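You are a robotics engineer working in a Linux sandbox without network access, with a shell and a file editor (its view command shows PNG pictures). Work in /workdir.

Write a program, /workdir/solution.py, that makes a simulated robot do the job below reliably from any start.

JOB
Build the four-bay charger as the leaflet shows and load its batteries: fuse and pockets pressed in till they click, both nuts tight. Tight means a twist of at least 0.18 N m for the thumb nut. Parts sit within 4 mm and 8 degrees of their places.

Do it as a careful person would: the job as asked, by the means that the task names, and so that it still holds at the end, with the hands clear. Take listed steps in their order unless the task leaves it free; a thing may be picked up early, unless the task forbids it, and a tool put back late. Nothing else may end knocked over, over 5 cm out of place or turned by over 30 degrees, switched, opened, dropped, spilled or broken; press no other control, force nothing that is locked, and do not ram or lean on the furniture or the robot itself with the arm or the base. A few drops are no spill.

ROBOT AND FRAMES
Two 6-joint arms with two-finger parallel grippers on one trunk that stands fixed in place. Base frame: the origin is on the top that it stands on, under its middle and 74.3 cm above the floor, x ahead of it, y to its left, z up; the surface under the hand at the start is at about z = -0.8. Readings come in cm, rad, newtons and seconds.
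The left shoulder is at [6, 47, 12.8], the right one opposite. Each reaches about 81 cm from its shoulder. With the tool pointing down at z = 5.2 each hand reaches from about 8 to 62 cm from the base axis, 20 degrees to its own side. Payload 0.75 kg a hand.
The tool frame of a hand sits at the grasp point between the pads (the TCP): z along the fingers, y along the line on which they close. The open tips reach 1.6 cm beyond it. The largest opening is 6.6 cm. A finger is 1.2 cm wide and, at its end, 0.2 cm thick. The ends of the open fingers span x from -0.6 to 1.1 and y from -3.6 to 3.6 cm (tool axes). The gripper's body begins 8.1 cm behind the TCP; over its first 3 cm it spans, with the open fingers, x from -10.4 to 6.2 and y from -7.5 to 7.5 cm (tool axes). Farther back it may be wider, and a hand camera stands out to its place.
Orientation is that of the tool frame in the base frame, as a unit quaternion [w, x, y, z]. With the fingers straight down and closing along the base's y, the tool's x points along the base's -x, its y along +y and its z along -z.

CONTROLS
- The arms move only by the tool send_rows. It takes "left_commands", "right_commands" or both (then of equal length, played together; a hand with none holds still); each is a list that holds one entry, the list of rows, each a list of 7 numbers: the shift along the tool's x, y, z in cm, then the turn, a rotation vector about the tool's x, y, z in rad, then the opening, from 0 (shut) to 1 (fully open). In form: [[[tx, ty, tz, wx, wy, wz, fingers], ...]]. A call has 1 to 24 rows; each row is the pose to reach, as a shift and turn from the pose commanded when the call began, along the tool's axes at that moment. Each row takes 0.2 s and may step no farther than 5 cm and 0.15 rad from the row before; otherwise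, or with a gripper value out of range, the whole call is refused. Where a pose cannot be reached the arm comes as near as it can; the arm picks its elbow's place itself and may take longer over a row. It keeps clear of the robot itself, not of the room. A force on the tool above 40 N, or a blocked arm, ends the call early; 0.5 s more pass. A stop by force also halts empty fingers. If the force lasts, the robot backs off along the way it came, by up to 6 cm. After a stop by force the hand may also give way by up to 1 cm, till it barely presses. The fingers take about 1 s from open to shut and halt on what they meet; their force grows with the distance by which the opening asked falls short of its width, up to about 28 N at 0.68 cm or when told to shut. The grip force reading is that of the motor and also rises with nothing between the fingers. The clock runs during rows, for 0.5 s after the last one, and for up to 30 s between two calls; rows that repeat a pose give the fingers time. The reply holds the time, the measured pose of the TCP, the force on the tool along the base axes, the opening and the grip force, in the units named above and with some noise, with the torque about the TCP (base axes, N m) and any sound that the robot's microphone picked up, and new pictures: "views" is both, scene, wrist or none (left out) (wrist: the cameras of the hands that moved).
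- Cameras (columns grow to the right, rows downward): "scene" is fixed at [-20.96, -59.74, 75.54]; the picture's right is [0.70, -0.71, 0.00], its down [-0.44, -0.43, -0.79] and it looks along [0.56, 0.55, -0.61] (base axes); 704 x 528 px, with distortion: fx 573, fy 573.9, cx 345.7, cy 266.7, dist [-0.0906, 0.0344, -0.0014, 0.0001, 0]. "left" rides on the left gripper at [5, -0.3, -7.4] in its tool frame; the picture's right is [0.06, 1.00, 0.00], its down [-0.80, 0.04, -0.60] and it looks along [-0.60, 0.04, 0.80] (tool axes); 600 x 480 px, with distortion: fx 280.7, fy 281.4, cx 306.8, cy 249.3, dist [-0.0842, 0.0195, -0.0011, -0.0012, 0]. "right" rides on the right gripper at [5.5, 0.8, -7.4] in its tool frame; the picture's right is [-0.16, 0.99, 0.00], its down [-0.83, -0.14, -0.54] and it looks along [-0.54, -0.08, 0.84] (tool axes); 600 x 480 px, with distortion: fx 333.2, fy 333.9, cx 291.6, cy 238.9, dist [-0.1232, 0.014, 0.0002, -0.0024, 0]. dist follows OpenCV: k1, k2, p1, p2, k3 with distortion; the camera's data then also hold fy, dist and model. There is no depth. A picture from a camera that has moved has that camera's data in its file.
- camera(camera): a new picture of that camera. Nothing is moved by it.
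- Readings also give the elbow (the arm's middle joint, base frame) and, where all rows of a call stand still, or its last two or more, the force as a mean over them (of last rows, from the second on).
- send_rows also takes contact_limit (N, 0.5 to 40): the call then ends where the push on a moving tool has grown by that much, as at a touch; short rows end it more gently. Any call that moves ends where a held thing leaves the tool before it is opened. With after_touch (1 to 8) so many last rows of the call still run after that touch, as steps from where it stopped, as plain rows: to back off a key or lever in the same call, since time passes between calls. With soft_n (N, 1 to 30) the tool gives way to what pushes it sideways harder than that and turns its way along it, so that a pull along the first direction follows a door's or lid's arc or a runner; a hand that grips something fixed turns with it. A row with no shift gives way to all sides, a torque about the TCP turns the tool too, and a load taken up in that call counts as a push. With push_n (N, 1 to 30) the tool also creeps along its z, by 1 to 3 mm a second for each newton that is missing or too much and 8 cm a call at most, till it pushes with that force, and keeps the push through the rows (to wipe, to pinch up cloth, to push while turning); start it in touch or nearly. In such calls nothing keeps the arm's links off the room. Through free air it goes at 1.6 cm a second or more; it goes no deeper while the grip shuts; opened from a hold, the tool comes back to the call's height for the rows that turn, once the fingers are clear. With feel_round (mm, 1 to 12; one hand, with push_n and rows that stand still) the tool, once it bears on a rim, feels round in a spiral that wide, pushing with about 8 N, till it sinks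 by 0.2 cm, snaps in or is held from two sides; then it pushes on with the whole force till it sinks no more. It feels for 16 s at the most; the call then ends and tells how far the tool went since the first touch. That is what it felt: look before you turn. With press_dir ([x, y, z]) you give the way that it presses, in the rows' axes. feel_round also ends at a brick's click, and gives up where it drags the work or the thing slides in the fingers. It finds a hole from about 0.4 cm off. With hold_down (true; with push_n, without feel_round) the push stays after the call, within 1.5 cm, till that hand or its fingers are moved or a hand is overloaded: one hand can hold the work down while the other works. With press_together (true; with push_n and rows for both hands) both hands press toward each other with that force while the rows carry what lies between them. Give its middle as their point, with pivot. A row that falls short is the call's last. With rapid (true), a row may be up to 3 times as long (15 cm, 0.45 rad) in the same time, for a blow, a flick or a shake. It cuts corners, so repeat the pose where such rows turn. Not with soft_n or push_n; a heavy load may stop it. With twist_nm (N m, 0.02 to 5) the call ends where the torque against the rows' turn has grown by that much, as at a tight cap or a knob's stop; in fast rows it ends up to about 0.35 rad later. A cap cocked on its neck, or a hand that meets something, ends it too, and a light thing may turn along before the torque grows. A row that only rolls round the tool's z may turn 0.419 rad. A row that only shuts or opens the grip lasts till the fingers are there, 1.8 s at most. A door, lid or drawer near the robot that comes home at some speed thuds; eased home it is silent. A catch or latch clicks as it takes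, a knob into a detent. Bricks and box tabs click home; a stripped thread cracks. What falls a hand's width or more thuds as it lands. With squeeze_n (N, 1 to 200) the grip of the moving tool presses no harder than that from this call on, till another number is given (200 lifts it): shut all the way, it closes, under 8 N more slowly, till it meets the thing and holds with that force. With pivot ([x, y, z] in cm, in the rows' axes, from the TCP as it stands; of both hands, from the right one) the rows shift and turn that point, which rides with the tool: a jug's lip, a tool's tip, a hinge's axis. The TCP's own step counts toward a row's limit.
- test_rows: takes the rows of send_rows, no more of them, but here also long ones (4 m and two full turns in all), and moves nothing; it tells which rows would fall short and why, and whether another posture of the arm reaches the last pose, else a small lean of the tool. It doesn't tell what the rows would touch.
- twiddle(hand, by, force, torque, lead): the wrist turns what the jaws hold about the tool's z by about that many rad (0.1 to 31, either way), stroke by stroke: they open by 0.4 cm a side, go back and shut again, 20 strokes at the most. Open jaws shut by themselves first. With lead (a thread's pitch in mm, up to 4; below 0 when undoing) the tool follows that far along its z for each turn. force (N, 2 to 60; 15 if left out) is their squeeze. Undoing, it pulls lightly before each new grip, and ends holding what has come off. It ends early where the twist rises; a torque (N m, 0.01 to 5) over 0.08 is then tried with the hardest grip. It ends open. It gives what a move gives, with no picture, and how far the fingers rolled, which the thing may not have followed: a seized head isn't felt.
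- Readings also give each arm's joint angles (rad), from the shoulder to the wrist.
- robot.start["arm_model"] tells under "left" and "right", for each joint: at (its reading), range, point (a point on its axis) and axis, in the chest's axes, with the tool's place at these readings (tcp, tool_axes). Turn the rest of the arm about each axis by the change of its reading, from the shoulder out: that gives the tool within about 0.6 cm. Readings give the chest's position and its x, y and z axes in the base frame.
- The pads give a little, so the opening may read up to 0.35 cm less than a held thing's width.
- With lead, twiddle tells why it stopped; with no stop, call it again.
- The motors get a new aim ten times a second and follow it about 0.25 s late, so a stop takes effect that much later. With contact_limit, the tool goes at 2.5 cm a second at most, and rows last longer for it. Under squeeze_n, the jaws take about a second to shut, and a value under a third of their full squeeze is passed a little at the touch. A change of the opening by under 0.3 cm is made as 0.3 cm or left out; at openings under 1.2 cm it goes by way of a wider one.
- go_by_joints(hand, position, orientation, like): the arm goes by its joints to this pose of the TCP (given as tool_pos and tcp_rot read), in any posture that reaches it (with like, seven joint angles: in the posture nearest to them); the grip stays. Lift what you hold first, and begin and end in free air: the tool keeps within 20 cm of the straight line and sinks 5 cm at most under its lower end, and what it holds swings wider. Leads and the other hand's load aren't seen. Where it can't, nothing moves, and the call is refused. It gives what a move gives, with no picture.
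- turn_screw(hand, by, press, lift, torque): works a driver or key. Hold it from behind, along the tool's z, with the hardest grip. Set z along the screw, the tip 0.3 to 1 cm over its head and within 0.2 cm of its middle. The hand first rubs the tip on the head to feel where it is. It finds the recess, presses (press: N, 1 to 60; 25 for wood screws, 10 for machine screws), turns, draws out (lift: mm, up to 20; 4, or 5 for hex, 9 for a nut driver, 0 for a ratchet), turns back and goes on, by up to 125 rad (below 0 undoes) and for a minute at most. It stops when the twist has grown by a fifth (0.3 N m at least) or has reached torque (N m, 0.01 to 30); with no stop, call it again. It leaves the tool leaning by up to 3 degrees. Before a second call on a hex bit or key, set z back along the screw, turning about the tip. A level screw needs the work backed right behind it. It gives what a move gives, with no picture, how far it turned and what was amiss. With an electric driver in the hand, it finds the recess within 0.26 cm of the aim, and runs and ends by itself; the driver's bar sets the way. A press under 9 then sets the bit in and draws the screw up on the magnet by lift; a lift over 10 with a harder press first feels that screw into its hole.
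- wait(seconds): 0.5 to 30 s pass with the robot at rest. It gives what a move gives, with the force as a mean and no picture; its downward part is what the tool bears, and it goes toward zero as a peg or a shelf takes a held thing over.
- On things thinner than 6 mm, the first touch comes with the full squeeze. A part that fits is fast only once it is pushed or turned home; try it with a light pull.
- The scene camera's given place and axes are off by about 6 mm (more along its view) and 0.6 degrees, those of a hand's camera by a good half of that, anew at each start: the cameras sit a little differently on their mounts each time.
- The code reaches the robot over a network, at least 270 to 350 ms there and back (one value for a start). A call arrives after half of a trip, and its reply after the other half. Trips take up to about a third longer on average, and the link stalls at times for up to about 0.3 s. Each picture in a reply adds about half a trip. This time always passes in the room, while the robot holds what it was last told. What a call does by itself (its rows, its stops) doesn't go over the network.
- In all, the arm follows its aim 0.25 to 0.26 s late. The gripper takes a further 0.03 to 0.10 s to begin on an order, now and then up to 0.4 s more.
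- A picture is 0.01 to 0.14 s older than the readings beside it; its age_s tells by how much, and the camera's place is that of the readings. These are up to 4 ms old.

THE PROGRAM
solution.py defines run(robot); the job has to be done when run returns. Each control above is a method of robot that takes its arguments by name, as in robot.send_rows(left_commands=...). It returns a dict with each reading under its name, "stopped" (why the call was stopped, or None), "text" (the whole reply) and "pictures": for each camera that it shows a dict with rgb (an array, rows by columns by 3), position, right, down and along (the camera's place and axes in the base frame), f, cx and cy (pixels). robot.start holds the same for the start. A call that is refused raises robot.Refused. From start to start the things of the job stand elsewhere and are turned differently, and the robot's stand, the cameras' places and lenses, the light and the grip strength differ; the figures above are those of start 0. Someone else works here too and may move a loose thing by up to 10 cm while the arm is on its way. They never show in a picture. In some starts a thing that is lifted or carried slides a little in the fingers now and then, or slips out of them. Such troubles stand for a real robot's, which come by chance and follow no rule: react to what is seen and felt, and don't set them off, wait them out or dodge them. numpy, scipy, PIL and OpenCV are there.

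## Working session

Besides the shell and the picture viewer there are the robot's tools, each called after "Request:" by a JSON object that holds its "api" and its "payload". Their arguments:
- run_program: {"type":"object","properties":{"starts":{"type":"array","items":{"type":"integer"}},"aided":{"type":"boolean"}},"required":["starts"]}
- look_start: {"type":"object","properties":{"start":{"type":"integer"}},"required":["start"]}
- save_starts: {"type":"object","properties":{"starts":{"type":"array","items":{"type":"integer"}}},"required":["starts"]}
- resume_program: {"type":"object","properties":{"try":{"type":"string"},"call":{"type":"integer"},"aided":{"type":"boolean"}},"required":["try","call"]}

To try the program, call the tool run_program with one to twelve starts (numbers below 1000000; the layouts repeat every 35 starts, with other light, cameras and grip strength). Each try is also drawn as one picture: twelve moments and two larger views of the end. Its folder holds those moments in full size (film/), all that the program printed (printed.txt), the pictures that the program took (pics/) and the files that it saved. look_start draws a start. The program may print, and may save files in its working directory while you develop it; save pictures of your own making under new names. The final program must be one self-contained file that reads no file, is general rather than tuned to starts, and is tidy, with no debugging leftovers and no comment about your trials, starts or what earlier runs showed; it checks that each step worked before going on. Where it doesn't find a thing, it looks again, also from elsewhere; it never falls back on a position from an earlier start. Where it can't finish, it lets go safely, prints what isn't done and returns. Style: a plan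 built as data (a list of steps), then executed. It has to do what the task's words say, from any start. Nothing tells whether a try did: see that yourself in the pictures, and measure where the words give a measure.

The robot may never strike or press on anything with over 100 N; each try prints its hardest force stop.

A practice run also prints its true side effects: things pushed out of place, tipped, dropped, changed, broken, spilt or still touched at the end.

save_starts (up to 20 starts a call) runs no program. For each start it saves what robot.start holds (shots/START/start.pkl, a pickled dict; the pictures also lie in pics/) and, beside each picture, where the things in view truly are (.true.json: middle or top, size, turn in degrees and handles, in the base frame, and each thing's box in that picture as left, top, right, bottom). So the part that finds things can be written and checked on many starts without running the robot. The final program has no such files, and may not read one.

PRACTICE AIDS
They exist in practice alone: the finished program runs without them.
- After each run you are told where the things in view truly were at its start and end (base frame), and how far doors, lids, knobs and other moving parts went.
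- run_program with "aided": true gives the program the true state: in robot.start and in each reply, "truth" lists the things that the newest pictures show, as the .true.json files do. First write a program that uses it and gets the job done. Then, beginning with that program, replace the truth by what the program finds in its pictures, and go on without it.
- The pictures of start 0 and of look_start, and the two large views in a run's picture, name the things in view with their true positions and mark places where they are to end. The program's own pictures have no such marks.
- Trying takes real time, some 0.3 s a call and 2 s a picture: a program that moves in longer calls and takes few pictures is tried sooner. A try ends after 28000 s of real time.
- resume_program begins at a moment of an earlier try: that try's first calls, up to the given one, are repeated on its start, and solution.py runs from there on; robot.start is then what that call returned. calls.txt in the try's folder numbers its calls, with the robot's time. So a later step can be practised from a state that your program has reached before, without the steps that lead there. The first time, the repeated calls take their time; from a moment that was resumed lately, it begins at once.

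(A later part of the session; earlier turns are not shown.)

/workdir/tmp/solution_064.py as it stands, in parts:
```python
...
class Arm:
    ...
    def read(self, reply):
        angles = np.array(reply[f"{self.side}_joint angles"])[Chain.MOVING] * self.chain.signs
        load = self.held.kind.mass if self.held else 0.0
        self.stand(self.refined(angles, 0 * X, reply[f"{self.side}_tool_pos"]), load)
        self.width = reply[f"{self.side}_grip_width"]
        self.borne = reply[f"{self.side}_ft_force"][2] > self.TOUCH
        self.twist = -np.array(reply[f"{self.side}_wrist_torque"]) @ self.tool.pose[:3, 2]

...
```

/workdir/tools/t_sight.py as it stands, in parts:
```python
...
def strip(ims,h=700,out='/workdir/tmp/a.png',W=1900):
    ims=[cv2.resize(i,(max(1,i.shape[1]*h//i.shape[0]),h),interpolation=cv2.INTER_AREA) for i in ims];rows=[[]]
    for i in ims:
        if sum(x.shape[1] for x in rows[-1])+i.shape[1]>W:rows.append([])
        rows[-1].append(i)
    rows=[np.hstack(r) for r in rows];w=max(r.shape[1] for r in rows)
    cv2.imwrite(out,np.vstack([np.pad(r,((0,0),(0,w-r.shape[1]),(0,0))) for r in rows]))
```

```bash
cd /workdir; cat src/m_work.py | head -c 29000
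```

```text
# --------------------------------------------------------------------------
# The plan, and fitting one part
# --------------------------------------------------------------------------

@dataclass(frozen=True)
class Step:
    """One part: its kind, what it goes onto, its seat there, the seat's depth, and how it is made fast."""
    kind: Kind
    base: Kind
    seat: tuple
    depth: float
    fastening: str = "lower"
    approach: float = 2.5    # cm above the rim from which it comes straight down
    which: int = 0           # which one of the bases of that kind
    lean: float = 6.0        # degrees by which it may lean in its seat
    stand: "Step" = None     # where it can be stood for a new grip, if it cannot stand on the bench


PLAN = [
    *(Step(CARD, CHASSIS, (*seat, PLATE), 0.97) for seat in CARD_SEATS),
    Step(SUPPLY, CHASSIS, (*SUPPLY_SEAT, PLATE), 0.76),
    Step(CAPACITOR, CHASSIS, (*CAPACITOR_SEAT, PLATE), 0.89),
    Step(FAN, CHASSIS, (*FAN_SEAT, PLATE), 0.96),
    Step(FUSE, CHASSIS, (*FUSE_SEAT, PLATE), 1.17, "press", stand=Step(FUSE, HOLDER, (0, 0, RACK_FLOOR), 1.0, lean=18)),
    Step(COVER, CHASSIS, (0, 0, PLATE), 1.3, approach=7.5),
    *(Step(NUT, STUD, (0, 0, 0), 1.3, "screw", 3.8, which) for which in range(len(STUDS))),
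    *(Step(POCKET, COVER, (*bay, COVER_TOP - POCKET_FOOT), POCKET_FOOT, "press") for bay in BAYS),
    *(Step(PACK, COVER, (*bay, COVER_TOP - POCKET_FOOT + POCKET_FLOOR), 2.17) for bay in BAYS),
]


class Fitting:
    """Carries out one step of the plan."""

    TRIES = 30
    UPRIGHT = 18 * DEG
    EMPTY = 0.08   # cm between fingers that hold nothing
    TIGHT = 0.3    # N m on a nut; the job's 0.18 and a margin for the friction in the reading
    THREAD = 20    # rad that a nut turns at the least from the stud's tip to its seat
    PLAY = spread((0.1, 0.04, 0.1), (1, 2, 1))      # how a thing may sit in the fingers that have just shut on it
    SLIDE = spread((0.15, 0.01, 0.15), (0.3, 3, 0.3))     # how it may have slid there since the last look
    NUDGE = spread((0.15, 0.15, 0), (0, 0, 0.7))    # how the work may have slid on the bench

    def __init__(self, lookout, step):
        self.lookout, self.world, self.rig, self.step = lookout, lookout.world, lookout.rig, step
        self.base = self.world.present(step.base)[step.which]
        self.thing = self.move = self.arm = self.watcher = self.doubted = None
        self.shunned, self.clicks, self.spun = [], self.rig.clicks, 0.0
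        self.work_lost = self.wedged = False
        self.setbacks = self.misses = 0    # in all, and since the thing was last moved

    # ---- where things are

    @property
    def seat(self):
        return self.base.pose @ pose(np.array(self.step.seat) * self.rig.belief.size)

    @property
    def rim(self):
        return self.step.depth * self.rig.belief.size

    @property
    def target(self):
        return self.seat if self.move.final else self.move.target

    @property
    def height(self):
        return self.thing.pose[2, 3] - self.target[2, 3]

    @property
    def foot(self):
        """The middle of the held thing's underside, in the tool's frame."""
        return self.thing.frame.local.value[:3, 3]

    @property
    def heel(self):
        """How far above the seat the highest point of the thing's underside is."""
        shell = self.thing.kind.shell
        return self.thing.body.points(shell[shell[:, 2] < 0.01])[:, 2].max() - self.seat[2, 3]

    @property
    def straight(self):
        return angle(self.thing.pose[:3, 2], Z) < self.step.lean * DEG

    @property
    def upright(self):
        return angle(self.move.grip[:3, 2], -Z) < self.UPRIGHT

    @property
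    def entered(self):
        offset = between(nearest_twin(self.thing, self.seat), self.thing.pose)
        return (norm(offset[:2]) < min(0.2 * self.thing.body.radius, 0.6) and -1 < offset[2] < self.rim - 0.17
                and norm(offset[3:]) < 30 * DEG)

    @property
    def seated(self):
        return norm(between(self.seat, self.thing.pose)[:3]) < 0.3 and self.straight and self.heel < 0.45

    @property
    def work(self):
        return self.world.work if self.base.fitted else self.base

    @property
    def footing(self):
        """The frame by which the work stands on the bench."""
        return (self.world.chassis if self.base.fitted else self.base).frame

    @property
    def loose(self):
        return self.world.loose(self.step.kind)

    @property
    def lodged(self):
        """Whether the thing lies on the open chassis."""
        place = carry(inverse(self.world.chassis.pose), self.thing.body.middle) / self.rig.belief.size
        inner = self.step.base in (CHASSIS, HOLDER) and self.step.kind is not COVER
        return inner and (np.abs(place) < CHASSIS.halves[0])[:2].all()

    @property
    def hemmed_in(self):
        return self.misses > 4 and self.loose and not (self.arm and (self.arm.held or self.entered))

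    @property
    def steepest(self):
        """How far the fingers may lean at the seat: a nut is turned, and a started part pressed home, from above."""
        if self.step.fastening == "screw":
            return 4 * DEG
        return self.UPRIGHT if self.step.fastening == "press" and self.thing and self.entered else STEEPEST

    def above(self, height):
        """The tool's pose at which the held thing is so far above its target."""
        return shifted(self.target, height * Z) @ inverse(self.thing.frame.local.value)

    def opening_at(self, tool):
        """The opening that leaves the fingers most room between the thing and its neighbours."""
        clutter = self.world.clutter(but=self.thing)
        openings = np.minimum(self.move.width + np.array([2.0, 1.6, 1.2, 0.9, 0.7]), FULL_OPENING)
        return max(openings, key=lambda opening: round(min(
            (opening - self.move.width) / 2, clutter.gaps(placed_balls(tool, self.arm.hand_balls(opening))).min()), 1))

    def views(self):
        return [arm.look() for arm in (self.watcher, self.arm) if arm]

    def sees(self, views, thing, leniency=0.0):
        """In how many of the views the thing is found where it should be; the cover's edges are faint."""
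        least, fewest = {COVER: (0.33, 25), STUD: (0.55, 10), NUT: (0.42, 12)}.get(thing.kind, (0.42, 25))
        return sum(bool(self.world.sight(view, thing, least - leniency, fewest)) for view in views)

    def sees_load(self, views, slid=1.0):
        for wider, leniency in ((slid, 0.0), (9, 0.09)):
            self.thing.frame.loosen(wider * self.SLIDE, self.arm.tool.pose @ pose(PINCH))
            if self.sees(views, self.thing, leniency):
                return True
        return False

    def look_at_load(self, views, slid=1.0):
        if not self.sees_load(views, slid):
            raise Trouble("it is not to be seen in the fingers")

    def sees_work(self, views):
        """The cover may hide the chassis, and what shows of that under a lowered cover misleads."""
        covering = self.step.kind is COVER
        if not (covering and self.height < self.rim):
            self.work_lost = not self.sees(views[::-1], self.work) and not covering
        if self.base.kind is STUD and self.arm.held and self.height > self.rim + 0.3 and not self.work_lost:
            if not self.sees(views, self.base) and self.watcher:
                self.base.frame.loosen(self.NUDGE)
                self.sees(views, self.base)
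        return not self.work_lost

    def look_at_work(self, views):
        if not self.sees_work(views):
            raise Trouble("the work is not where it was")

    def look_at_both(self, slid=1.0):
        views = self.views()
        self.look_at_work(views)
        self.look_at_load(views, slid)

    def call_watcher(self):
        """Has the other hand look on from the side, from where a thing's height and lean show best."""
        arm, other, seated = self.arm, self.rig.other(self.arm), self.above(0)
        reserved = [arm.balls(arm.angles_for(tool)) for tool in (arm.tool.pose, seated, seated @ pose(-BACK_OFF * Z))]
        views = self.lookout.look_across(other, self.base if self.step.kind is COVER else self.thing, 1, reserved)
        self.thing.frame.loosen(self.SLIDE, arm.tool.pose @ pose(PINCH))
        self.work_lost &= not self.sees(views, self.work)
        self.watcher = other if self.sees(views, self.thing) else None
        if not self.watcher:
            self.lookout.park(other)
        elif self.step.kind is PACK and not self.world.read_marks(self.thing, views):
            raise Trouble("it is the wrong way round")

    # ---- the parts of a carry

    def grasp(self):
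        arm, thing, move = self.arm, self.thing, self.move
        arm.opening = self.opening_at(thing.pose @ move.grip)
        self.lookout.go(arm, arm.angles_for(thing.pose @ move.grip @ pose(-BACK_OFF * Z)))
        views, expected = [arm.look()], thing.body.middle
        if not self.sees(views, thing) or norm(thing.body.middle - expected) > 0.9:
            self.world.lose(thing)
            raise Trouble("it is not where it was")
        if self.setbacks and thing.kind.round and not self.entered and not self.world.read_marks(thing, views):
            raise Trouble("it is upside down")
        for neighbour in self.loose:
            if 0 < norm(neighbour.body.middle - thing.body.middle) < 3.2:
                self.sees(views, neighbour)
        tool = thing.pose @ move.grip
        arm.opening = self.opening_at(tool)
        near = tool @ pose(-0.6 * BACK_OFF * Z)
        arm.glide(near)
        arm.settle(arm.angles_for(near), PINCH, (arm.opening - move.width) / 8)
        arm.glide(tool, 0.5)
        if arm.tool.pose[2, 3] > tool[2, 3] + 0.6:
            raise Trouble("the fingers came down on something")
        self.shut_at(tool)
        self.seize()

    def shut_at(self, tool, tolerance=0.12):
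        arm, width = self.arm, self.move.width
        short = arm.tool.pose[2, 3] - tool[2, 3]
        if short > tolerance and not arm.borne:
            arm.dip(PINCH, short)
        if arm.borne:
            arm.relax()
        arm.set_opening(0)
        if abs(arm.width + 0.1 - width) > 0.2 + 0.06 * width:
            arm.set_opening(self.opening_at(tool))
            self.world.lose(self.thing)
            raise Trouble("the fingers did not get hold of it")

    def seize(self):
        """The fingers centre the thing and square it up; along their pads it stays as it was."""
        pinch, grip = self.arm.tool.pose @ pose(PINCH), self.move.grip @ pose(PINCH)
        offset = between(pinch, self.thing.pose @ grip) * (1, 0, 1, 0, 1, 0) + (0, 0, 0, self.move.skew / 2, 0, 0)
        play = self.PLAY + spread(0, self.move.skew / 2 / DEG)
        self.thing.frame.put(self.arm.tool, pinch @ nudge(offset) @ inverse(grip), play, pinch)
        self.arm.held, self.misses = self.thing, 0

    def lift(self):
        """A thing that has fallen onto the chassis may be wedged there and take it along; it is then rocked loose."""
        arm, low, lodged, chassis = self.arm, self.arm.tool.pose, self.lodged, self.world.chassis
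        if lodged and self.wedged:
            for swing in (0.2, -0.2) * 2:
                arm.glide(shifted(low, Z) @ pose(PINCH, rot(swing * X)) @ pose(-PINCH))
            chassis.frame.loosen(SHOVED)
        arm.glide(shifted(low, 3 * Z), 0.5)
        views = self.views()
        if lodged and not self.sees(views, chassis, 0.12):
            self.wedged = True
            arm.glide(low, 0.3)
            self.release(chassis.frame)
            raise Trouble("the chassis came up with it")
        self.look_at_load(views)

    def set_down(self):
        arm = self.arm
        self.lookout.go(arm, arm.angles_for(self.above(3)))
        self.look_at_load(self.views())
        if self.step.kind in (PACK, CARD, FAN):
            self.call_watcher()
        for height in (1.2, 0.3, 0):
            if not arm.borne:
                arm.glide(self.above(height), 0.3)
        if not arm.borne:
            arm.dip(self.foot, max(self.height, 0) + 0.1)
        if self.height > 0.3 and not arm.borne:
            arm.dip(self.foot, 0.3)
        if self.height > 0.7:
            raise Trouble("something is in the way where it was to stand")
        self.release(self.rig.belief.table)
        aside = (self.thing.pose - self.target)[:3, 3] * (1, 1, 0)
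        self.thing.frame.put(self.rig.belief.table, shifted(self.target, aside), RESTING)

    def insert(self):
        """Lines the thing up over its seat and brings it past the rim."""
        arm, self.spun = self.arm, 0.0
        if self.base.kind is STUD:
            self.world.place_studs()
        self.lookout.go(arm, arm.angles_for(self.above(self.rim + self.step.approach)))
        views = self.views()
        self.sees_work(views)
        seen = self.sees_load(views)
        self.call_watcher()
        if self.work_lost or not (seen or self.watcher):
            raise Trouble("it is not to be seen over its seat")

        def poise():
            return arm.poised(self.above(self.rim), self.foot, 1.0)

        arm.glide(arm.chain.tool(poise()), 0.5)
        arm.settle(poise(), self.foot, 0.08)
        self.look_at_both(0.1)
        arm.settle(poise(), self.foot, 0.04)
        if arm.borne:
            raise Trouble("something is in the way over its seat")
        self.pass_rim()
        self.footing.loosen(self.NUDGE)
        self.look_at_both()
        if not (self.entered and (self.straight or self.heel < self.rim - 0.1)):
            raise Trouble("it came down on the rim")

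    def pass_rim(self):
        """Goes down, and stirs where the thing catches.  A nut would tip in the fingers if it were pushed hard."""
        sturdy, before = self.base.kind is not STUD, self.height
        self.arm.dip(self.foot, max(before - self.rim, 0) + sturdy * max(0.4, 0.28 * self.rim))
        for stir in (0.08, 0.13, 0.2):
            if self.height > self.rim - (0.2 if sturdy else 0.35):
                depth, before = np.clip(before - self.height, 0.12, 0.35), self.height
                self.arm.dip(self.foot, depth, stir)
        if sturdy and not self.entered:
            self.arm.feel_round(8)

    def lower(self):
        self.arm.glide(self.above(-0.15), 0.3)
        if self.height > 0.2:
            self.arm.dip(self.foot, 0.4, 0.12)
        if self.height > 0.2:
            self.arm.feel_round(10)
        self.thing.fast = True

    def press(self):
        """Pushes the thing in lightly; with upright fingers, on till it clicks; after the click, right home."""
        for force in (10, 19, 30) if self.upright else (12,):
            self.arm.push(force)
            self.thing.fast = self.rig.clicks > self.clicks
            if self.thing.fast:
                break
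        if self.thing.fast and self.height > 0.08:
            self.arm.push(12)

    def point_at(self, tool):
        self.arm.set_opening(0)
        self.arm.glide(tool, 0.5)
        self.arm.settle(self.arm.angles_for(tool), PINCH, 0.08)

    def insist(self):
        """What did not click has slid in the fingers.  A fuse has a top on which the fingertips can press instead."""
        arm, thing = self.arm, self.thing
        if thing.kind is FUSE:
            top = self.rim + thing.kind.model.high[2] * self.rig.belief.size
            self.point_at(self.seat @ pose((top + 0.3) * Z, self.move.grip[:3, :3]) @ pose(-PINCH))
            self.press()
            arm.glide(shifted(arm.tool.pose, 3 * Z))
            arm.set_opening(FULL_OPENING / 2)
        if not thing.fast:
            if not self.lookout.study(thing, [shifted(self.seat, self.rim / 2 * Z), thing.pose]):
                self.world.lose(thing)
            raise Trouble("it did not click")

    def regrip(self, roll, point, afresh=False):
        """Takes the nut anew, with the last joint at `roll` and a point of the tool on the nut's axis."""
        arm = self.arm
        arm.set_opening(self.move.width + 1.4)
        if afresh:
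            arm.glide(shifted(arm.tool.pose, 2.5 * Z))
        if not arm.aim_known:
            arm.renew_aim()
        arm.roll(roll - arm.joints.true[5], twist_nm=0.25)
        self.footing.loosen(0.5 * self.NUDGE)
        self.sees([arm.look()], self.work)
        angles = np.append(arm.angles_for(shifted(self.seat @ self.move.grip, 0.1 * Z))[:5], roll)
        tool = arm.chain.tool(angles) @ arm.tool.local.value @ pose(-point)
        arm.glide(tool, 0.5)
        self.shut_at(tool, 0.35)

    def tighten(self, roll):
        """Turns the nut in small steps, past where the pads bite best on its rim; returns the highest twist.
        The hand first goes up, since a fingertip that is caught in the rim feels like a tight nut."""
        arm, pivot, highest = self.arm, PINCH * X, 0.0
        self.regrip(roll, pivot, afresh=True)
        for _ in range(14):
            arm.play([arm.chain.solve(arm.chain.tool(arm.aim) @ pose(pivot) @ turned(0.05 * Z) @ pose(-pivot))])
            highest = max(highest, arm.twist)
            if highest > self.TIGHT or arm.width < self.move.width - 0.3:
                break
        return highest

    def screw(self):
        """Spins the nut down stroke by stroke, and tightens it where it resists."""
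        arm, enough = self.arm, self.TIGHT
        self.let_be(self.base.frame)
        self.thing.frame.put(self.base.frame, self.seat, spread((0.03, 0.03, 0.3), 1))
        self.lookout.park(self.rig.other(arm))
        self.watcher = None
        first, last = arm.free_rolls(arm.joints.true, self.world.clutter(arm, self.thing))
        for _ in range(int(55 / max(last - first, 0.8)) + 8):
            self.regrip(first, 0 * X)
            resisted = arm.roll(last - first, twist_nm=0.12)["stopped"]
            self.spun += arm.joints.true[5] - first
            if arm.width < self.move.width - 0.5:
                raise Trouble("the fingers slid off it")
            if resisted:
                twist = self.tighten(first)
                self.thing.fast = twist > enough and self.spun > self.THREAD
                if self.thing.fast:
                    break
                enough = max(enough - 0.04 * (twist > 0.15), 0.22)
        self.footing.loosen(self.NUDGE)

    def let_be(self, support):
        """From now on the thing goes with what it stands on."""
        self.thing.frame.attach(support)
        self.arm.held, self.arm.joints.load = None, 0.0

    def release(self, support):
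        arm = self.arm
        self.let_be(support)
        arm.relax()
        arm.set_opening(self.opening_at(arm.tool.pose))
        arm.glide(arm.tool.pose @ pose(-BACK_OFF * Z))

    def check(self):
        """A click or a tight thread tells that the thing sits in its seat; else looks, in doubt from several sides."""
        thing, views, felt = self.thing, self.views(), self.seated
        if thing.fast and self.step.fastening != "lower":
            self.sees(views[::-1], self.work)
            thing.frame.put(self.base.frame, nearest_twin(thing, self.seat), spread(0.05, 0.5))
            thing.fitted = True
            return
        lean = 0.67 * self.step.lean / thing.kind.model.radius
        thing.frame.loosen(spread((0.07, 0.07, 0.2 if self.watcher else 0.07), lean))
        self.look_at_work(views)
        if self.sees(views, thing) < len(views) or thing.fast and not (self.seated and (felt or self.watcher)):
            if not self.lookout.study(thing, [self.seat, thing.pose]):
                self.world.lose(thing)
        thing.fitted = thing.found and thing.fast and self.seated

    # ---- the whole step

    def choose(self):
        """The part that is easiest to bring to the seat, and its next carry; first of all one that could topple."""
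        lift, options = self.rim + self.step.approach, []
        loose = sorted(self.loose, key=lambda thing: thing is not self.thing)
        urgent = [thing for thing in loose if self.arm and thing is self.arm.held
                  or norm(thing.body.middle - self.seat[:3, 3]) < thing.body.radius + 3]
        for thing in urgent[:1] or loose:
            started = thing is self.thing and self.entered
            seats = nearest_twin(thing, self.seat)[None] if started else self.seat @ thing.kind.twins
            move = Planner(self.world, thing, self.shunned).plan(seats, lift, self.steepest)
            if math.isinf(move.cost) and self.setbacks > 1:
                move = Planner(self.world, thing, self.shunned, askew=True).plan(seats, lift, self.steepest)
            options += [(move, thing)] * math.isfinite(move.cost)
            if thing is self.thing and move.cost < Planner.HOPELESS:
                break
        if not options:
            self.doubted = loose[0] if loose and self.setbacks % 3 == 2 else None
            raise Trouble("no grip brings it to its seat" if loose else "it is not to be found")
        self.move, self.thing = min(options, key=lambda option: option[0].cost + 8 * self.world.in_slot(option[1]))
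        self.arm = self.move.arm
        if self.move.final:
            twin = inverse(self.move.target) @ self.seat
            self.thing.frame.relabel(twin)
            self.move.grip = inverse(twin) @ self.move.grip

    def carry(self):
        self.watcher = None
        self.choose()
        stand = self.step.stand
        if self.move.cost > Planner.HOPELESS and stand and self.world.present(stand.base) and not self.arm.held:
            Fitting(self.lookout, stand).run()
            self.thing.fast = self.thing.fitted = False
            return
        if not self.arm.held:
            self.grasp()
            if not (self.move.final and self.entered):
                self.lift()
        if not self.move.final:
            self.set_down()
            return
        if not self.entered:
            self.insert()
        getattr(self, self.step.fastening)()
        self.release(self.base.frame)
        if self.step.fastening == "press" and self.upright and not self.thing.fast:
            self.insist()
        self.check()

    def lay_down(self):
        """Lowers what is held, however it sits in the fingers, till it touches a free part of the bench."""
        arm = self.arm
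        if arm.width > self.EMPTY:
            self.lookout.go(arm, arm.angles_for(Planner(self.world, self.thing).lay_by(arm)))
            arm.touch_down()
            self.release(self.rig.belief.table)
        self.let_be(self.rig.belief.table)
        self.world.lose(self.thing)

    def drag(self):
        """Drags a thing that the fingers do not get at into the open."""
        self.misses, self.thing = 0, min(self.loose, key=lambda thing: thing is not self.thing)
        self.arm, tool, way = Planner(self.world, self.thing).drag()
        self.arm.opening = FULL_OPENING / 2
        self.lookout.go(self.arm, self.arm.angles_for(shifted(tool, BACK_OFF * Z)))
        before = self.thing.body.middle
        if self.sees([self.arm.look()], self.thing, 0.05):
            self.point_at(shifted(tool, self.thing.body.middle - before))
            self.arm.push(4, way)
        self.world.lose(self.thing)
        self.recover()

    def recover(self):
        """Gets the hands clear, and finds again whatever has gone astray."""
        arm, thing, doubted, self.doubted = self.arm, self.doubted or self.thing, self.doubted, None
        if arm:
            self.work_lost |= norm(arm.tool.pose[:3, 3] - self.footing.pose[:3, 3]) < 16
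            self.lookout.withdraw(arm, thing)
        if arm and arm.held:
            if doubted or arm.width < self.EMPTY or not (self.sees_load([arm.look()])
                                                         or self.lookout.study(thing, [thing.pose])):
                self.lay_down()
        elif doubted:
            self.world.lose(thing)
        if self.work_lost and self.base.fitted:
            self.lookout.find_work()
        elif self.work_lost:
            self.footing.loosen(SHOVED)
        self.work_lost = False
        if thing and not thing.found or not self.loose:
            least = max(SURE - 0.03 * self.setbacks, DOUBTFUL - 0.03)
            seats = [Fitting(self.lookout, step).seat for step in PLAN if step.kind is self.step.kind]
            self.lookout.find(self.step.kind, thing and thing.body.middle, least, seats)

    def run(self):
        """Carries and recovers in turn; each setback makes it trust the map of unknown things a little less."""
        action = self.carry
        for _ in range(self.TRIES):
            self.world.terrain.doubt = min(0.15 * self.setbacks, 1.0)
            try:
                action()
                action = self.drag if self.hemmed_in else self.carry
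            except FAULTS as trouble:
                print(f"The {self.step.kind.name}: {trouble}.")
                self.shunned += [self.move] * bool(self.move)
                action, self.setbacks, self.misses = self.recover, self.setbacks + 1, self.misses + 1
            if self.thing and self.thing.fitted:
                return
        raise Trouble(f"the {self.step.kind.name} could not be fitted")
```

```bash
cd /workdir; cat src/m_work.py | tail -c +29001; cat src/n_run.py; cat tools/cases.py
```

```text
# --------------------------------------------------------------------------
# Carrying out the plan
# --------------------------------------------------------------------------

ATTEMPTS = 3    # how often the plan is taken up, each time after a look round the bench


def tidy_up(lookout, fitting):
    """Sets down what a hand still holds, and takes both hands away."""
    for arm in sorted(lookout.rig.arms, key=lambda one: not one.held) * 3:
        try:
            if arm.held:
                fitting.lay_down()
            arm.rise(lookout.world.clutter(arm))
            lookout.park(arm)
        except FAULTS as trouble:
            print(f"While tidying up: {trouble}.")


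def run(robot):
    lookout, fitting, waiting = Lookout(World(Rig(robot))), None, list(PLAN)
    for _ in range(ATTEMPTS):
        look_round = lookout.review if lookout.world.terrain else lookout.survey
        try:
            look_round()
            while waiting:
                fitting = Fitting(lookout, waiting[0])
                fitting.run()
                waiting.pop(0)
        except FAULTS as trouble:
            print(f"Held up: {trouble}.")
        tidy_up(lookout, fitting)
        if not waiting:
            print("The charger is built and loaded.")
            return
    print(f"Not fitted: {', '.join(step.kind.name for step in waiting)}.")
from t_hunt import *
def case(run,n):
    return restore('/workdir/runs/%s/ck_hunt_%d.pkl'%(run,n),None)
def hunts(run):return sorted(int(p.split('_')[-1][:-4]) for p in glob.glob('/workdir/runs/%s/ck_hunt_*.pkl'%run))
def crops(V,p,half=6,n=5,size=260):
    ims=[];h=size/2
    for v in sorted(V,key=lambda v:norm(v.pose[:3,3]-p)):
        q=carry(inverse(v.pose),p);c=v.picture.project(q);k=h/(half*300/q[2])
        if v.window.margins(q)>20:ims.append(cv2.warpAffine(np.ascontiguousarray(v.picture.raw[...,::-1]).astype(np.uint8),np.array([[k,0,h-k*c[0]],[0,k,h-k*c[1]]]),(size,size),flags=cv2.INTER_CUBIC))
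    return ims[:n]
```

```bash
cd /workdir; cat src/k_grips.py; python3 - <<'F'
import glob
s='\n\n\n'.join(open(f).read().strip('\n') for f in sorted(glob.glob('src/*.py')))+'\n'
open('tmp/solution_064.py','w').write(s)
F
diff tmp/solution_057.py tmp/solution_064.py
```

```text
# --------------------------------------------------------------------------
# Choosing grips, and places to set a thing down for a new grip
# --------------------------------------------------------------------------

BACK_OFF = 5.0         # cm along the fingers from where a thing is looked at to its grip
STEEPEST = 72 * DEG    # how far the fingers may lean from the vertical

# Where the fingertips may pinch: point, closing axis, width, and how unwelcome that grip is.
PINCH_SITES = {
    CARD: [((0, 0, 2.8), X, 0.8, 0), ((0, 0, 3.3), X, 0.8, 0.4), ((0, 0, 0.6), X, 0.7, 2)]
    + [((x, 0, 0.6), Y, 4.6, 3) for x in (-0.25, 0, 0.25)] + [((0, y, 2.4), X, 0.16, 2) for y in (-1.8, 1.8)]
    + [((x, 0, z), Y, 4.6, 6) for x in (-0.3, 0.3) for z in (2.0, 3.2)]
    + [((0, y, 2.0), Z, 4.0, 6) for y in (-1, 0, 1)],
    SUPPLY: [((x, 0, 2.1), Y, 4.0, abs(x) / 2) for x in (-2.8, -1.5, 0, 1.5, 2.8)]
    + [((x, 0, 1.7), Z, 3.4, 1) for x in (-2.5, 0, 2.5)],
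    FAN: [((0, 0, 2.8), Y, 4.0, 0), ((0, 0, 3.1), X, 1.2, 0.5), ((0, 0, 2.0), X, 1.2, 2)]
    + [((x, 0, 2.0), axis, 4.0, 1.5) for x in (-0.2, 0.2) for axis in (Y, Z)],
    CAPACITOR: [((0, 0, 2.5), X, 2.0, 0), ((0, 0, 1.7), X, 2.0, 1.5), ((0, 0, 1.75), Z, 3.5, 3)],
    FUSE: [((0, y, 2.4), X, 0.84, 1.6 * y ** 2) for y in (-1.0, -0.6, 0, 0.6, 1.0)]
    + [((x, y, 1.69), Z, 3.38, 4 * abs(x)) for x in (-0.3, 0, 0.3) for y in (-0.5, 0.5)]
    + [((x, 0, 2.4), Y, 2.9, 0) for x in (-0.3, 0.3)],
    COVER: [((0, 0, 6.2), Y, 1.23, 0)],
    NUT: [((0, 0, 0.8), X, 2.33, 0), ((0, 0, 1.15), X, 2.33, 1.5), ((0, 0, 0.8), Z, 1.6, 3)],
    POCKET: [((x, 0, 2.2), Y, 2.27, abs(x) / 2) for x in (-2.4, -1.6, -0.8, 0, 0.8, 1.6, 2.4)]
    + [((x, 0, 1.715), Z, 3.43, abs(x) / 8) for x in (-2.0, -1.0, 0, 1.0, 2.0)],
    PACK: [((0, 0, 5.7), Y, 1.46, 0)] + [((0, 0, z), X, 5.9, 4) for z in (2.5, 3.7, 5.0)]
    + [((x, 0, z), Y, 1.46, 3) for x in (-1.6, 1.6) for z in (1.5, 3.7, 5.7)],
}


@dataclass
class Move:
    """One carry: the arm, the tool's pose in the thing's frame, the width held, and where the thing goes."""
    arm: Arm
    grip: np.ndarray
    width: float
    target: np.ndarray
    cost: float
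    final: bool
    skew: float    # rad by which the pads stand askew to the faces that they shut on


class Grips:
    """All the grips on a kind of thing; on a round one, from so many bearings in a half turn."""

    def __init__(self, kind, size, arm, bearings):
        own, found = Clutter([boxes_at(np.eye(4), kind.middles * size, kind.halves * size)]), []
        for point, axis, width, cost in PINCH_SITES[kind]:
            start = X if abs(axis[2]) > 0.9 else -Z
            for closing, pitch in itertools.product((axis, -axis), np.arange(0, 360, 7.5) * DEG):
                along = rot(axis * pitch) @ start
                grip = pose(np.array(point) * size, np.stack([np.cross(closing, along), closing, along], 1))
                found.append((grip @ pose(-PINCH * (kind is not NUT, 1, 1)), width * size, cost))
        found = [(turned(k * math.pi / bearings * Z) @ grip, width, cost) for grip, width, cost in found
                 if own.gaps(placed_balls(grip, arm.hand_balls(width + 0.8))).min() > 0.1
                 for k in range(bearings if kind.round else 1)]
        self.poses, self.widths, self.costs = (np.array(column) for column in zip(*found))
        self.skews = np.zeros(len(found))

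    def add(self, poses, widths, skew=0.0):
        """Grips that serve for the first carry alone."""
        self.poses, self.widths = np.concatenate([self.poses, poses]), np.append(self.widths, widths)
        self.costs = np.append(self.costs, [np.inf] * len(poses))
        self.skews = np.append(self.skews, [skew] * len(poses))


def stances(kind):
    """The poses, for size 1, in which a thing stands on a floor, each with the slope at which it would tip."""
    found = []
    for turn in FACES_DOWN[:1] if kind is COVER else FACES_DOWN:
        corners = (kind.model.corners - kind.model.middle) @ rot(turn).T
        height = -corners[:, 2].min()
        sole = corners[corners[:, 2] < 0.05 - height, :2]
        found.append((pose(height * Z, rot(turn)) @ pose(-kind.model.middle),
                      max(min(sole.max(0).min(), -sole.min(0).max()) / height, 0.17 * kind.round)))
    return found


class Planner:
    """Finds the next carry that brings a thing toward its seat."""

    HOPELESS = 20

    def __init__(self, world, thing, shunned=(), askew=False):
        self.world, self.thing, self.arms = world, thing, world.rig.arms
        self.grips = Grips(thing.kind, world.belief.size, self.arms[0], 16 if askew else 6)
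        self.clutter = world.clutter(but=thing)
        self.beside = Clutter([self.clutter.boxes], terrain=self.clutter.terrain)
        holders = np.array([arm.held is thing for arm in self.arms])
        if holders.any():
            self.grips.add([inverse(thing.frame.local.value)], self.arms[holders.argmax()].width)
            self.taking = np.where(holders[:, None] & np.isinf(self.grips.costs), 0.0, np.inf)
        else:
            sunk = max(-world.raised(thing.kind, thing.pose), 0)
            unwelcome = np.append(self.grips.costs, self.add_skewed() if askew else [])
            self.taking = self.costs(shifted(thing.pose, sunk * Z)[None], 3.0)[:, 0] + unwelcome
        failures = np.zeros_like(self.taking)
        for move in shunned:
            failures[self.arms.index(move.arm)] += np.abs(self.grips.poses - move.grip).max((1, 2)) < 0.3
        self.taking += 1.5 * failures
        self.keeping = self.taking + 3 * holders.any() * failures    # for going straight to the seat

    def add_skewed(self):
        """Adds grips from above that lean sideways, for a thing that no square grip gets at; returns their costs."""
        grips, costs = self.grips, []
        steep = np.flatnonzero((self.thing.pose @ grips.poses)[:, 2, 2] < -0.8)
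        for skew in np.array([-17, -10, 10, 17]) * DEG:
            lean = pose(PINCH - 0.1 * Z, rot(skew * X)) @ pose(-PINCH)
            grips.add(grips.poses[steep] @ lean, grips.widths[steep] + 0.4 * abs(skew), skew)
            costs += list(grips.costs[steep] + 10 * abs(skew))
        return costs

    def costs(self, places, lift, wanted=None, steepest=STEEPEST):
        """How awkward each grip is for each arm (arm x place x grip); infinite where it cannot be done."""
        tilts = np.arccos(np.clip(-places[:, 2, :3] @ self.grips.poses[:, :3, 2].T, -1, 1))
        costs, daring = np.full((2, *tilts.shape), np.inf), 0.25 * self.world.terrain.doubt
        for number, arm in enumerate(self.arms):
            place, grip = np.nonzero((tilts < steepest) & (True if wanted is None else np.isfinite(wanted[number])))
            at = places[place] @ self.grips.poses[grip]
            angles = arm.chain.solve(np.array([at, at @ pose(-BACK_OFF * Z), shifted(at, lift * Z)]))
            room = arm.chain.room(angles - arm.joints.offset.value).min(0)
            swing = np.abs(angles - angles[0]).max((0, 2))
            for width in np.unique(self.grips.widths):
                some = np.flatnonzero((room > 0.08) & (swing < 0.6) & (np.abs(angles[0, :, 3]) < 2.0)
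                                      & (self.grips.widths[grip] == width))
                hand = arm.hand_balls(min(width + 0.9, FULL_OPENING))
                balls = np.concatenate([placed_balls(at[some], hand), arm.limb_balls(angles[0, some])], 1)
                spare = ((self.clutter.gaps(balls) + 0.05 + daring) / (0.12 + 0.25 * balls[..., 3])).min(1)
                some, spare = some[spare > 1], spare[spare > 1]
                clear = (arm.gaps(angles[1:, some], self.clutter, width + 0.9, loaded=False) > 0.3 - daring).all(0)
                some, spare = some[clear], spare[clear]
                balls = placed_balls(at[some], hand)
                cramping, gap = self.cramping(balls), self.beside.gaps(balls).min(1)
                shut = self.beside.gaps(placed_balls(at[some], arm.hand_balls(width))).min(1)
                crowding = np.where(shut < np.minimum(gap, 0.15) - 0.02 - daring, np.inf, 0.3 / np.clip(gap, 0.25, 1.2))
                costs[number, place[some], grip[some]] = (
                    (tilts[place[some], grip[some]] / (45 * DEG)) ** 2 + 1.5 / np.minimum(spare, 2.4)
                    + 0.1 / np.minimum(room[some], 0.4) + swing[some] + 0.2 * angles[0, some, 3] ** 2
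                    + (norm(at[some, :3, 3] - arm.chain.shoulder) / 70) ** 4 + crowding - 0.25
                    + (cramping if wanted is None else np.where(cramping > 0, np.inf, 0)))
        return costs

    def move(self, totals, places, final=False):
        """The cheapest carry with a grip that the robot will take."""
        while True:
            arm, place, grip = np.unravel_index(np.argmin(totals), totals.shape)
            move = Move(self.arms[arm], self.grips.poses[grip], self.grips.widths[grip], places[place],
                        totals[arm, place, grip], final, self.grips.skews[grip])
            tool = self.thing.pose @ move.grip
            cramped = self.cramping(placed_balls(tool, move.arm.hand_balls(FULL_OPENING))) > 0
            if np.isinf(move.cost) or move.arm.held or not cramped or move.arm.may_reach(tool):
                return move
            totals[arm, :, grip] = self.taking[arm, grip] = np.inf

    def cramping(self, balls):
        """By how much the balls are nearer than 4 cm to the robot's feet."""
        return Clutter.FAR - Clutter([self.world.feet]).gaps(balls + (0, 0, 0, 4 - Clutter.FAR)).min(-1)

    def stopovers(self, count):
        """Random poses in which the thing stands on a free part of the bench, and how unwelcome they are."""
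        kind, size, random = self.thing.kind, self.world.belief.size, self.world.rig.random
        steady = [(pose(where[:3, 3] * size, where[:3, :3]), slope) for where, slope in stances(kind) if slope > 0.16]
        chosen = random.integers(len(steady), size=8 * count)
        floors = np.tile(pose(self.world.floor * Z), (len(chosen), 1, 1))
        floors[:, :2, 3] = random.uniform((8, -36), (52, 50), (len(chosen), 2))
        floors[:, :3, :3] = spins(2, random.uniform(0, 2 * math.pi, len(chosen)))
        places, slopes = floors @ np.array([steady[k][0] for k in chosen]), np.array([steady[k][1] for k in chosen])
        free = self.beside.gaps(placed_balls(places, dots(kind.shell * size))).min(1) > 2.5
        costs = 0.3 / slopes + norm((places - self.thing.pose)[:, :3, 3]) / 80
        return places[free][:count], costs[free][:count]

    def roundabout(self, onward):
        """The costs of going on with each grip, if the thing may be set down and taken anew twice more."""
        places, wobbles = self.stopovers(240)
        costs = self.costs(places, 3.0, np.tile(self.grips.costs, (2, 1)))
        for _ in range(2):
            standing = 2 + wobbles + (costs + onward[:, None]).min((0, 2))
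            onward = np.minimum(onward, (costs + standing[:, None]).min(1) + self.grips.costs)
        return onward

    def detour(self, onward):
        """The best carry to a stopover; where no grip leads on, it had best stand upright in the middle."""
        places, wobbles = self.stopovers(900)
        setting = self.taking[:, None] + self.costs(places, 3.0, self.taking) + wobbles[:, None]
        remaining = 3 * self.HOPELESS + norm(places[:, :2, 3] - (25, 0)) / 5 + 4 * (1 - places[:, 2, 2])
        useful = np.isfinite(setting).any((0, 2))
        leading_on = (onward[:, None] + self.costs(places[useful], 3.0, onward)).min((0, 2))
        remaining[useful] = np.minimum(remaining[useful], leading_on)
        return self.move(setting + remaining[:, None], places)

    def poses_at(self, points, slant):
        """Random poses of the tool, with the fingertips at the points and the fingers leaning by up to `slant`."""
        bearings, rolls, tilts = self.world.rig.random.uniform(0, (2 * math.pi, 2 * math.pi, slant), points.shape).T
        tools = np.tile(np.eye(4), (len(points), 1, 1))
        tools[:, :3, :3], tools[:, :3, 3] = spins(2, bearings) @ spins(1, math.pi - tilts) @ spins(2, rolls), points
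        return tools @ pose(-PINCH)

    def ease(self, arm, tools, ways):
        """How freely the arm gets through the ways from each of the poses; below 0 where it does not."""
        angles = arm.chain.solve(np.array([shifted(tools, way) for way in ways]))
        room = np.minimum(arm.chain.room(angles - arm.joints.offset.value) - 0.08, 2.0 - np.abs(angles[..., 3])).min(0)
        swing = np.abs(angles - angles[0]).max((0, 2))
        gaps = arm.gaps(angles, self.clutter, arm.width * bool(arm.held), loaded=False).min(0)
        return np.min([room, 0.8 - swing, gaps - 0.2, np.full(len(tools), 0.3)], 0)

    def lay_by(self, arm):
        """The pose from which the held thing can be lowered onto the bench with most room about it."""
        radius = self.thing.body.radius
        places = self.world.rig.random.uniform((10, -36, self.world.floor), (50, 50, self.world.floor), (1500, 3))
        tools = self.poses_at(places + min(1.6 * radius + 1.5, 8.5) * Z, 0)
        room = self.beside.gaps(dots(places) + (0, 0, 0, radius + 5)) - norm(places - self.thing.body.middle) / 15
        return tools[np.argmax(room + 100 * np.minimum(self.ease(arm, tools, (0 * Z, -2 * Z)), 0.1))]

    def drag(self):
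        """An arm, the pose of its shut fingers over the thing, and the way along which they drag it into the open."""
        body, ways = self.thing.body, 4 * spins(2, np.arange(0, 360, 15) * DEG) @ X
        shell = body.points(self.thing.kind.shell)
        gaps = self.beside.gaps(dots(shell + np.linspace(0 * ways, ways, 9)[:, :, None]))
        clear = gaps.min((0, 2)) > min(gaps[0].min(), 0.2) - 0.3
        way = ways[np.argmax(gaps[-1].mean(1) + 9 * clear + 0.05 * ways @ unit(28 * X - body.middle))]
        tools = self.poses_at(np.tile((*body.middle[:2], shell[:, 2].max() + 0.7), (600, 1)), 45 * DEG)
        eases = np.array([self.ease(arm, tools, (BACK_OFF * Z, 0 * Z, way / 2, way)) for arm in self.arms])
        arm, best = np.unravel_index(np.argmax(eases * tools[:, 2, 2] ** 2), eases.shape)
        if not clear.any() or eases[arm, best] < 0:
            raise Trouble("it cannot be dragged into the open")
        return self.arms[arm], tools[best], way

    def plan(self, seats, lift, steepest):
        """The first carry of the best way to one of the seats; failing that, a carry to a more open place."""
        seating = np.where(self.grips.skews, np.inf, 1.5 * self.costs(seats, lift, steepest=steepest))
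        best = self.move(self.keeping[:, None] + seating, seats, final=True)
        onward = seating.min(1) + self.grips.costs
        for enough in (9, 14, 16, self.HOPELESS, 2 * self.HOPELESS, 3 * self.HOPELESS):
            if best.cost > enough and np.isfinite(seating).any() and np.isfinite(self.taking).any():
                onward = self.roundabout(onward) if enough > self.HOPELESS else onward
                best = min(best, self.detour(onward), key=lambda move: move.cost)
        return best


1463c1463,1464
<     angles = angles[(arm.chain.room(angles) > 0.15) & (np.abs(angles[:, 3]) < 1.5) & (outward < 1.0)]
---
>     off_axis = norm((arm.chain.links(angles)[1] - arm.chain.shoulder)[:, :2])
>     angles = angles[(arm.chain.room(angles) > 0.15) & (np.abs(angles[:, 3]) < 1.5) & (outward < 1.0) & (off_axis > 6)]
1882c1883,1884
< UNMAPPED = [(80, 0, 60, 300, 0, 34), (90, 0, 50, 300, 0, 200), (35, -90, 70, 56, 0, 24)]
---
> LEAFLET_DEPTH = 17   # cm from its lower edge to the back of its stand, behind which a wall may be
> UNMAPPED = [(80, 0, 60, 300, 0, 34), (85, 0, 50, 300, 0, 200), (35, -90, 70, 56, 0, 24)]
1885c1887,1888
< RACKS = {CARD: (CARD_RACK, 3.6, 0), PACK: (PACK_RACK, 4.6, QUARTER)}    # rack, pitch of its slots, turn in a slot
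---
> RACKS = {CARD: (CARD_RACK, 3.6, 0), PACK: (PACK_RACK, 4.6, QUARTER),    # rack, pitch of its slots, turn in a slot
>          FUSE: (HOLDER, 0, 0)}
1976c1979,1980
<         wall = -1 - behind[-1, np.abs(cells[0, :, 1]) < 58].min()
---
>         depths = np.sort(behind[-1, np.abs(cells[0, :, 1]) < 58])
>         wall = -1 - max(depths[0], depths[-20] - LEAFLET_DEPTH)
2102,2103c2106,2107
<         return [rack.pose @ pose(np.array([slot * pitch, 0, RACK_FLOOR]) * self.belief.size, rot(turn * Z))
<                 for rack in self.present(rack_kind) for slot in slots]
---
>         return [rack.pose @ pose(np.array([along, 0, RACK_FLOOR]) * self.belief.size, rot(turn * Z))
>                 for rack in self.present(rack_kind) for along in dict.fromkeys(slot * pitch for slot in slots)]
2598c2602,2603
<         self.shunned, self.clicks, self.work_lost, self.spun = [], self.rig.clicks, False, 0.0
---
>         self.shunned, self.clicks, self.spun = [], self.rig.clicks, 0.0
>         self.work_lost = self.wedged = False
2661a2667,2673
>     def lodged(self):
>         """Whether the thing lies on the open chassis."""
>         place = carry(inverse(self.world.chassis.pose), self.thing.body.middle) / self.rig.belief.size
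>         inner = self.step.base in (CHASSIS, HOLDER) and self.step.kind is not COVER
>         return inner and (np.abs(place) < CHASSIS.halves[0])[:2].all()
> 
>     @property
2783,2784c2795,2808
<         self.arm.glide(shifted(self.arm.tool.pose, 3 * Z), 0.5)
<         self.look_at_load(self.views())
---
>         """A thing that has fallen onto the chassis may be wedged there and take it along; it is then rocked loose."""
>         arm, low, lodged, chassis = self.arm, self.arm.tool.pose, self.lodged, self.world.chassis
>         if lodged and self.wedged:
>             for swing in (0.2, -0.2) * 2:
>                 arm.glide(shifted(low, Z) @ pose(PINCH, rot(swing * X)) @ pose(-PINCH))
>             chassis.frame.loosen(SHOVED)
>         arm.glide(shifted(low, 3 * Z), 0.5)
>         views = self.views()
>         if lodged and not self.sees(views, chassis, 0.12):
>             self.wedged = True
>             arm.glide(low, 0.3)
>             self.release(chassis.frame)
>             raise Trouble("the chassis came up with it")
>         self.look_at_load(views)
```

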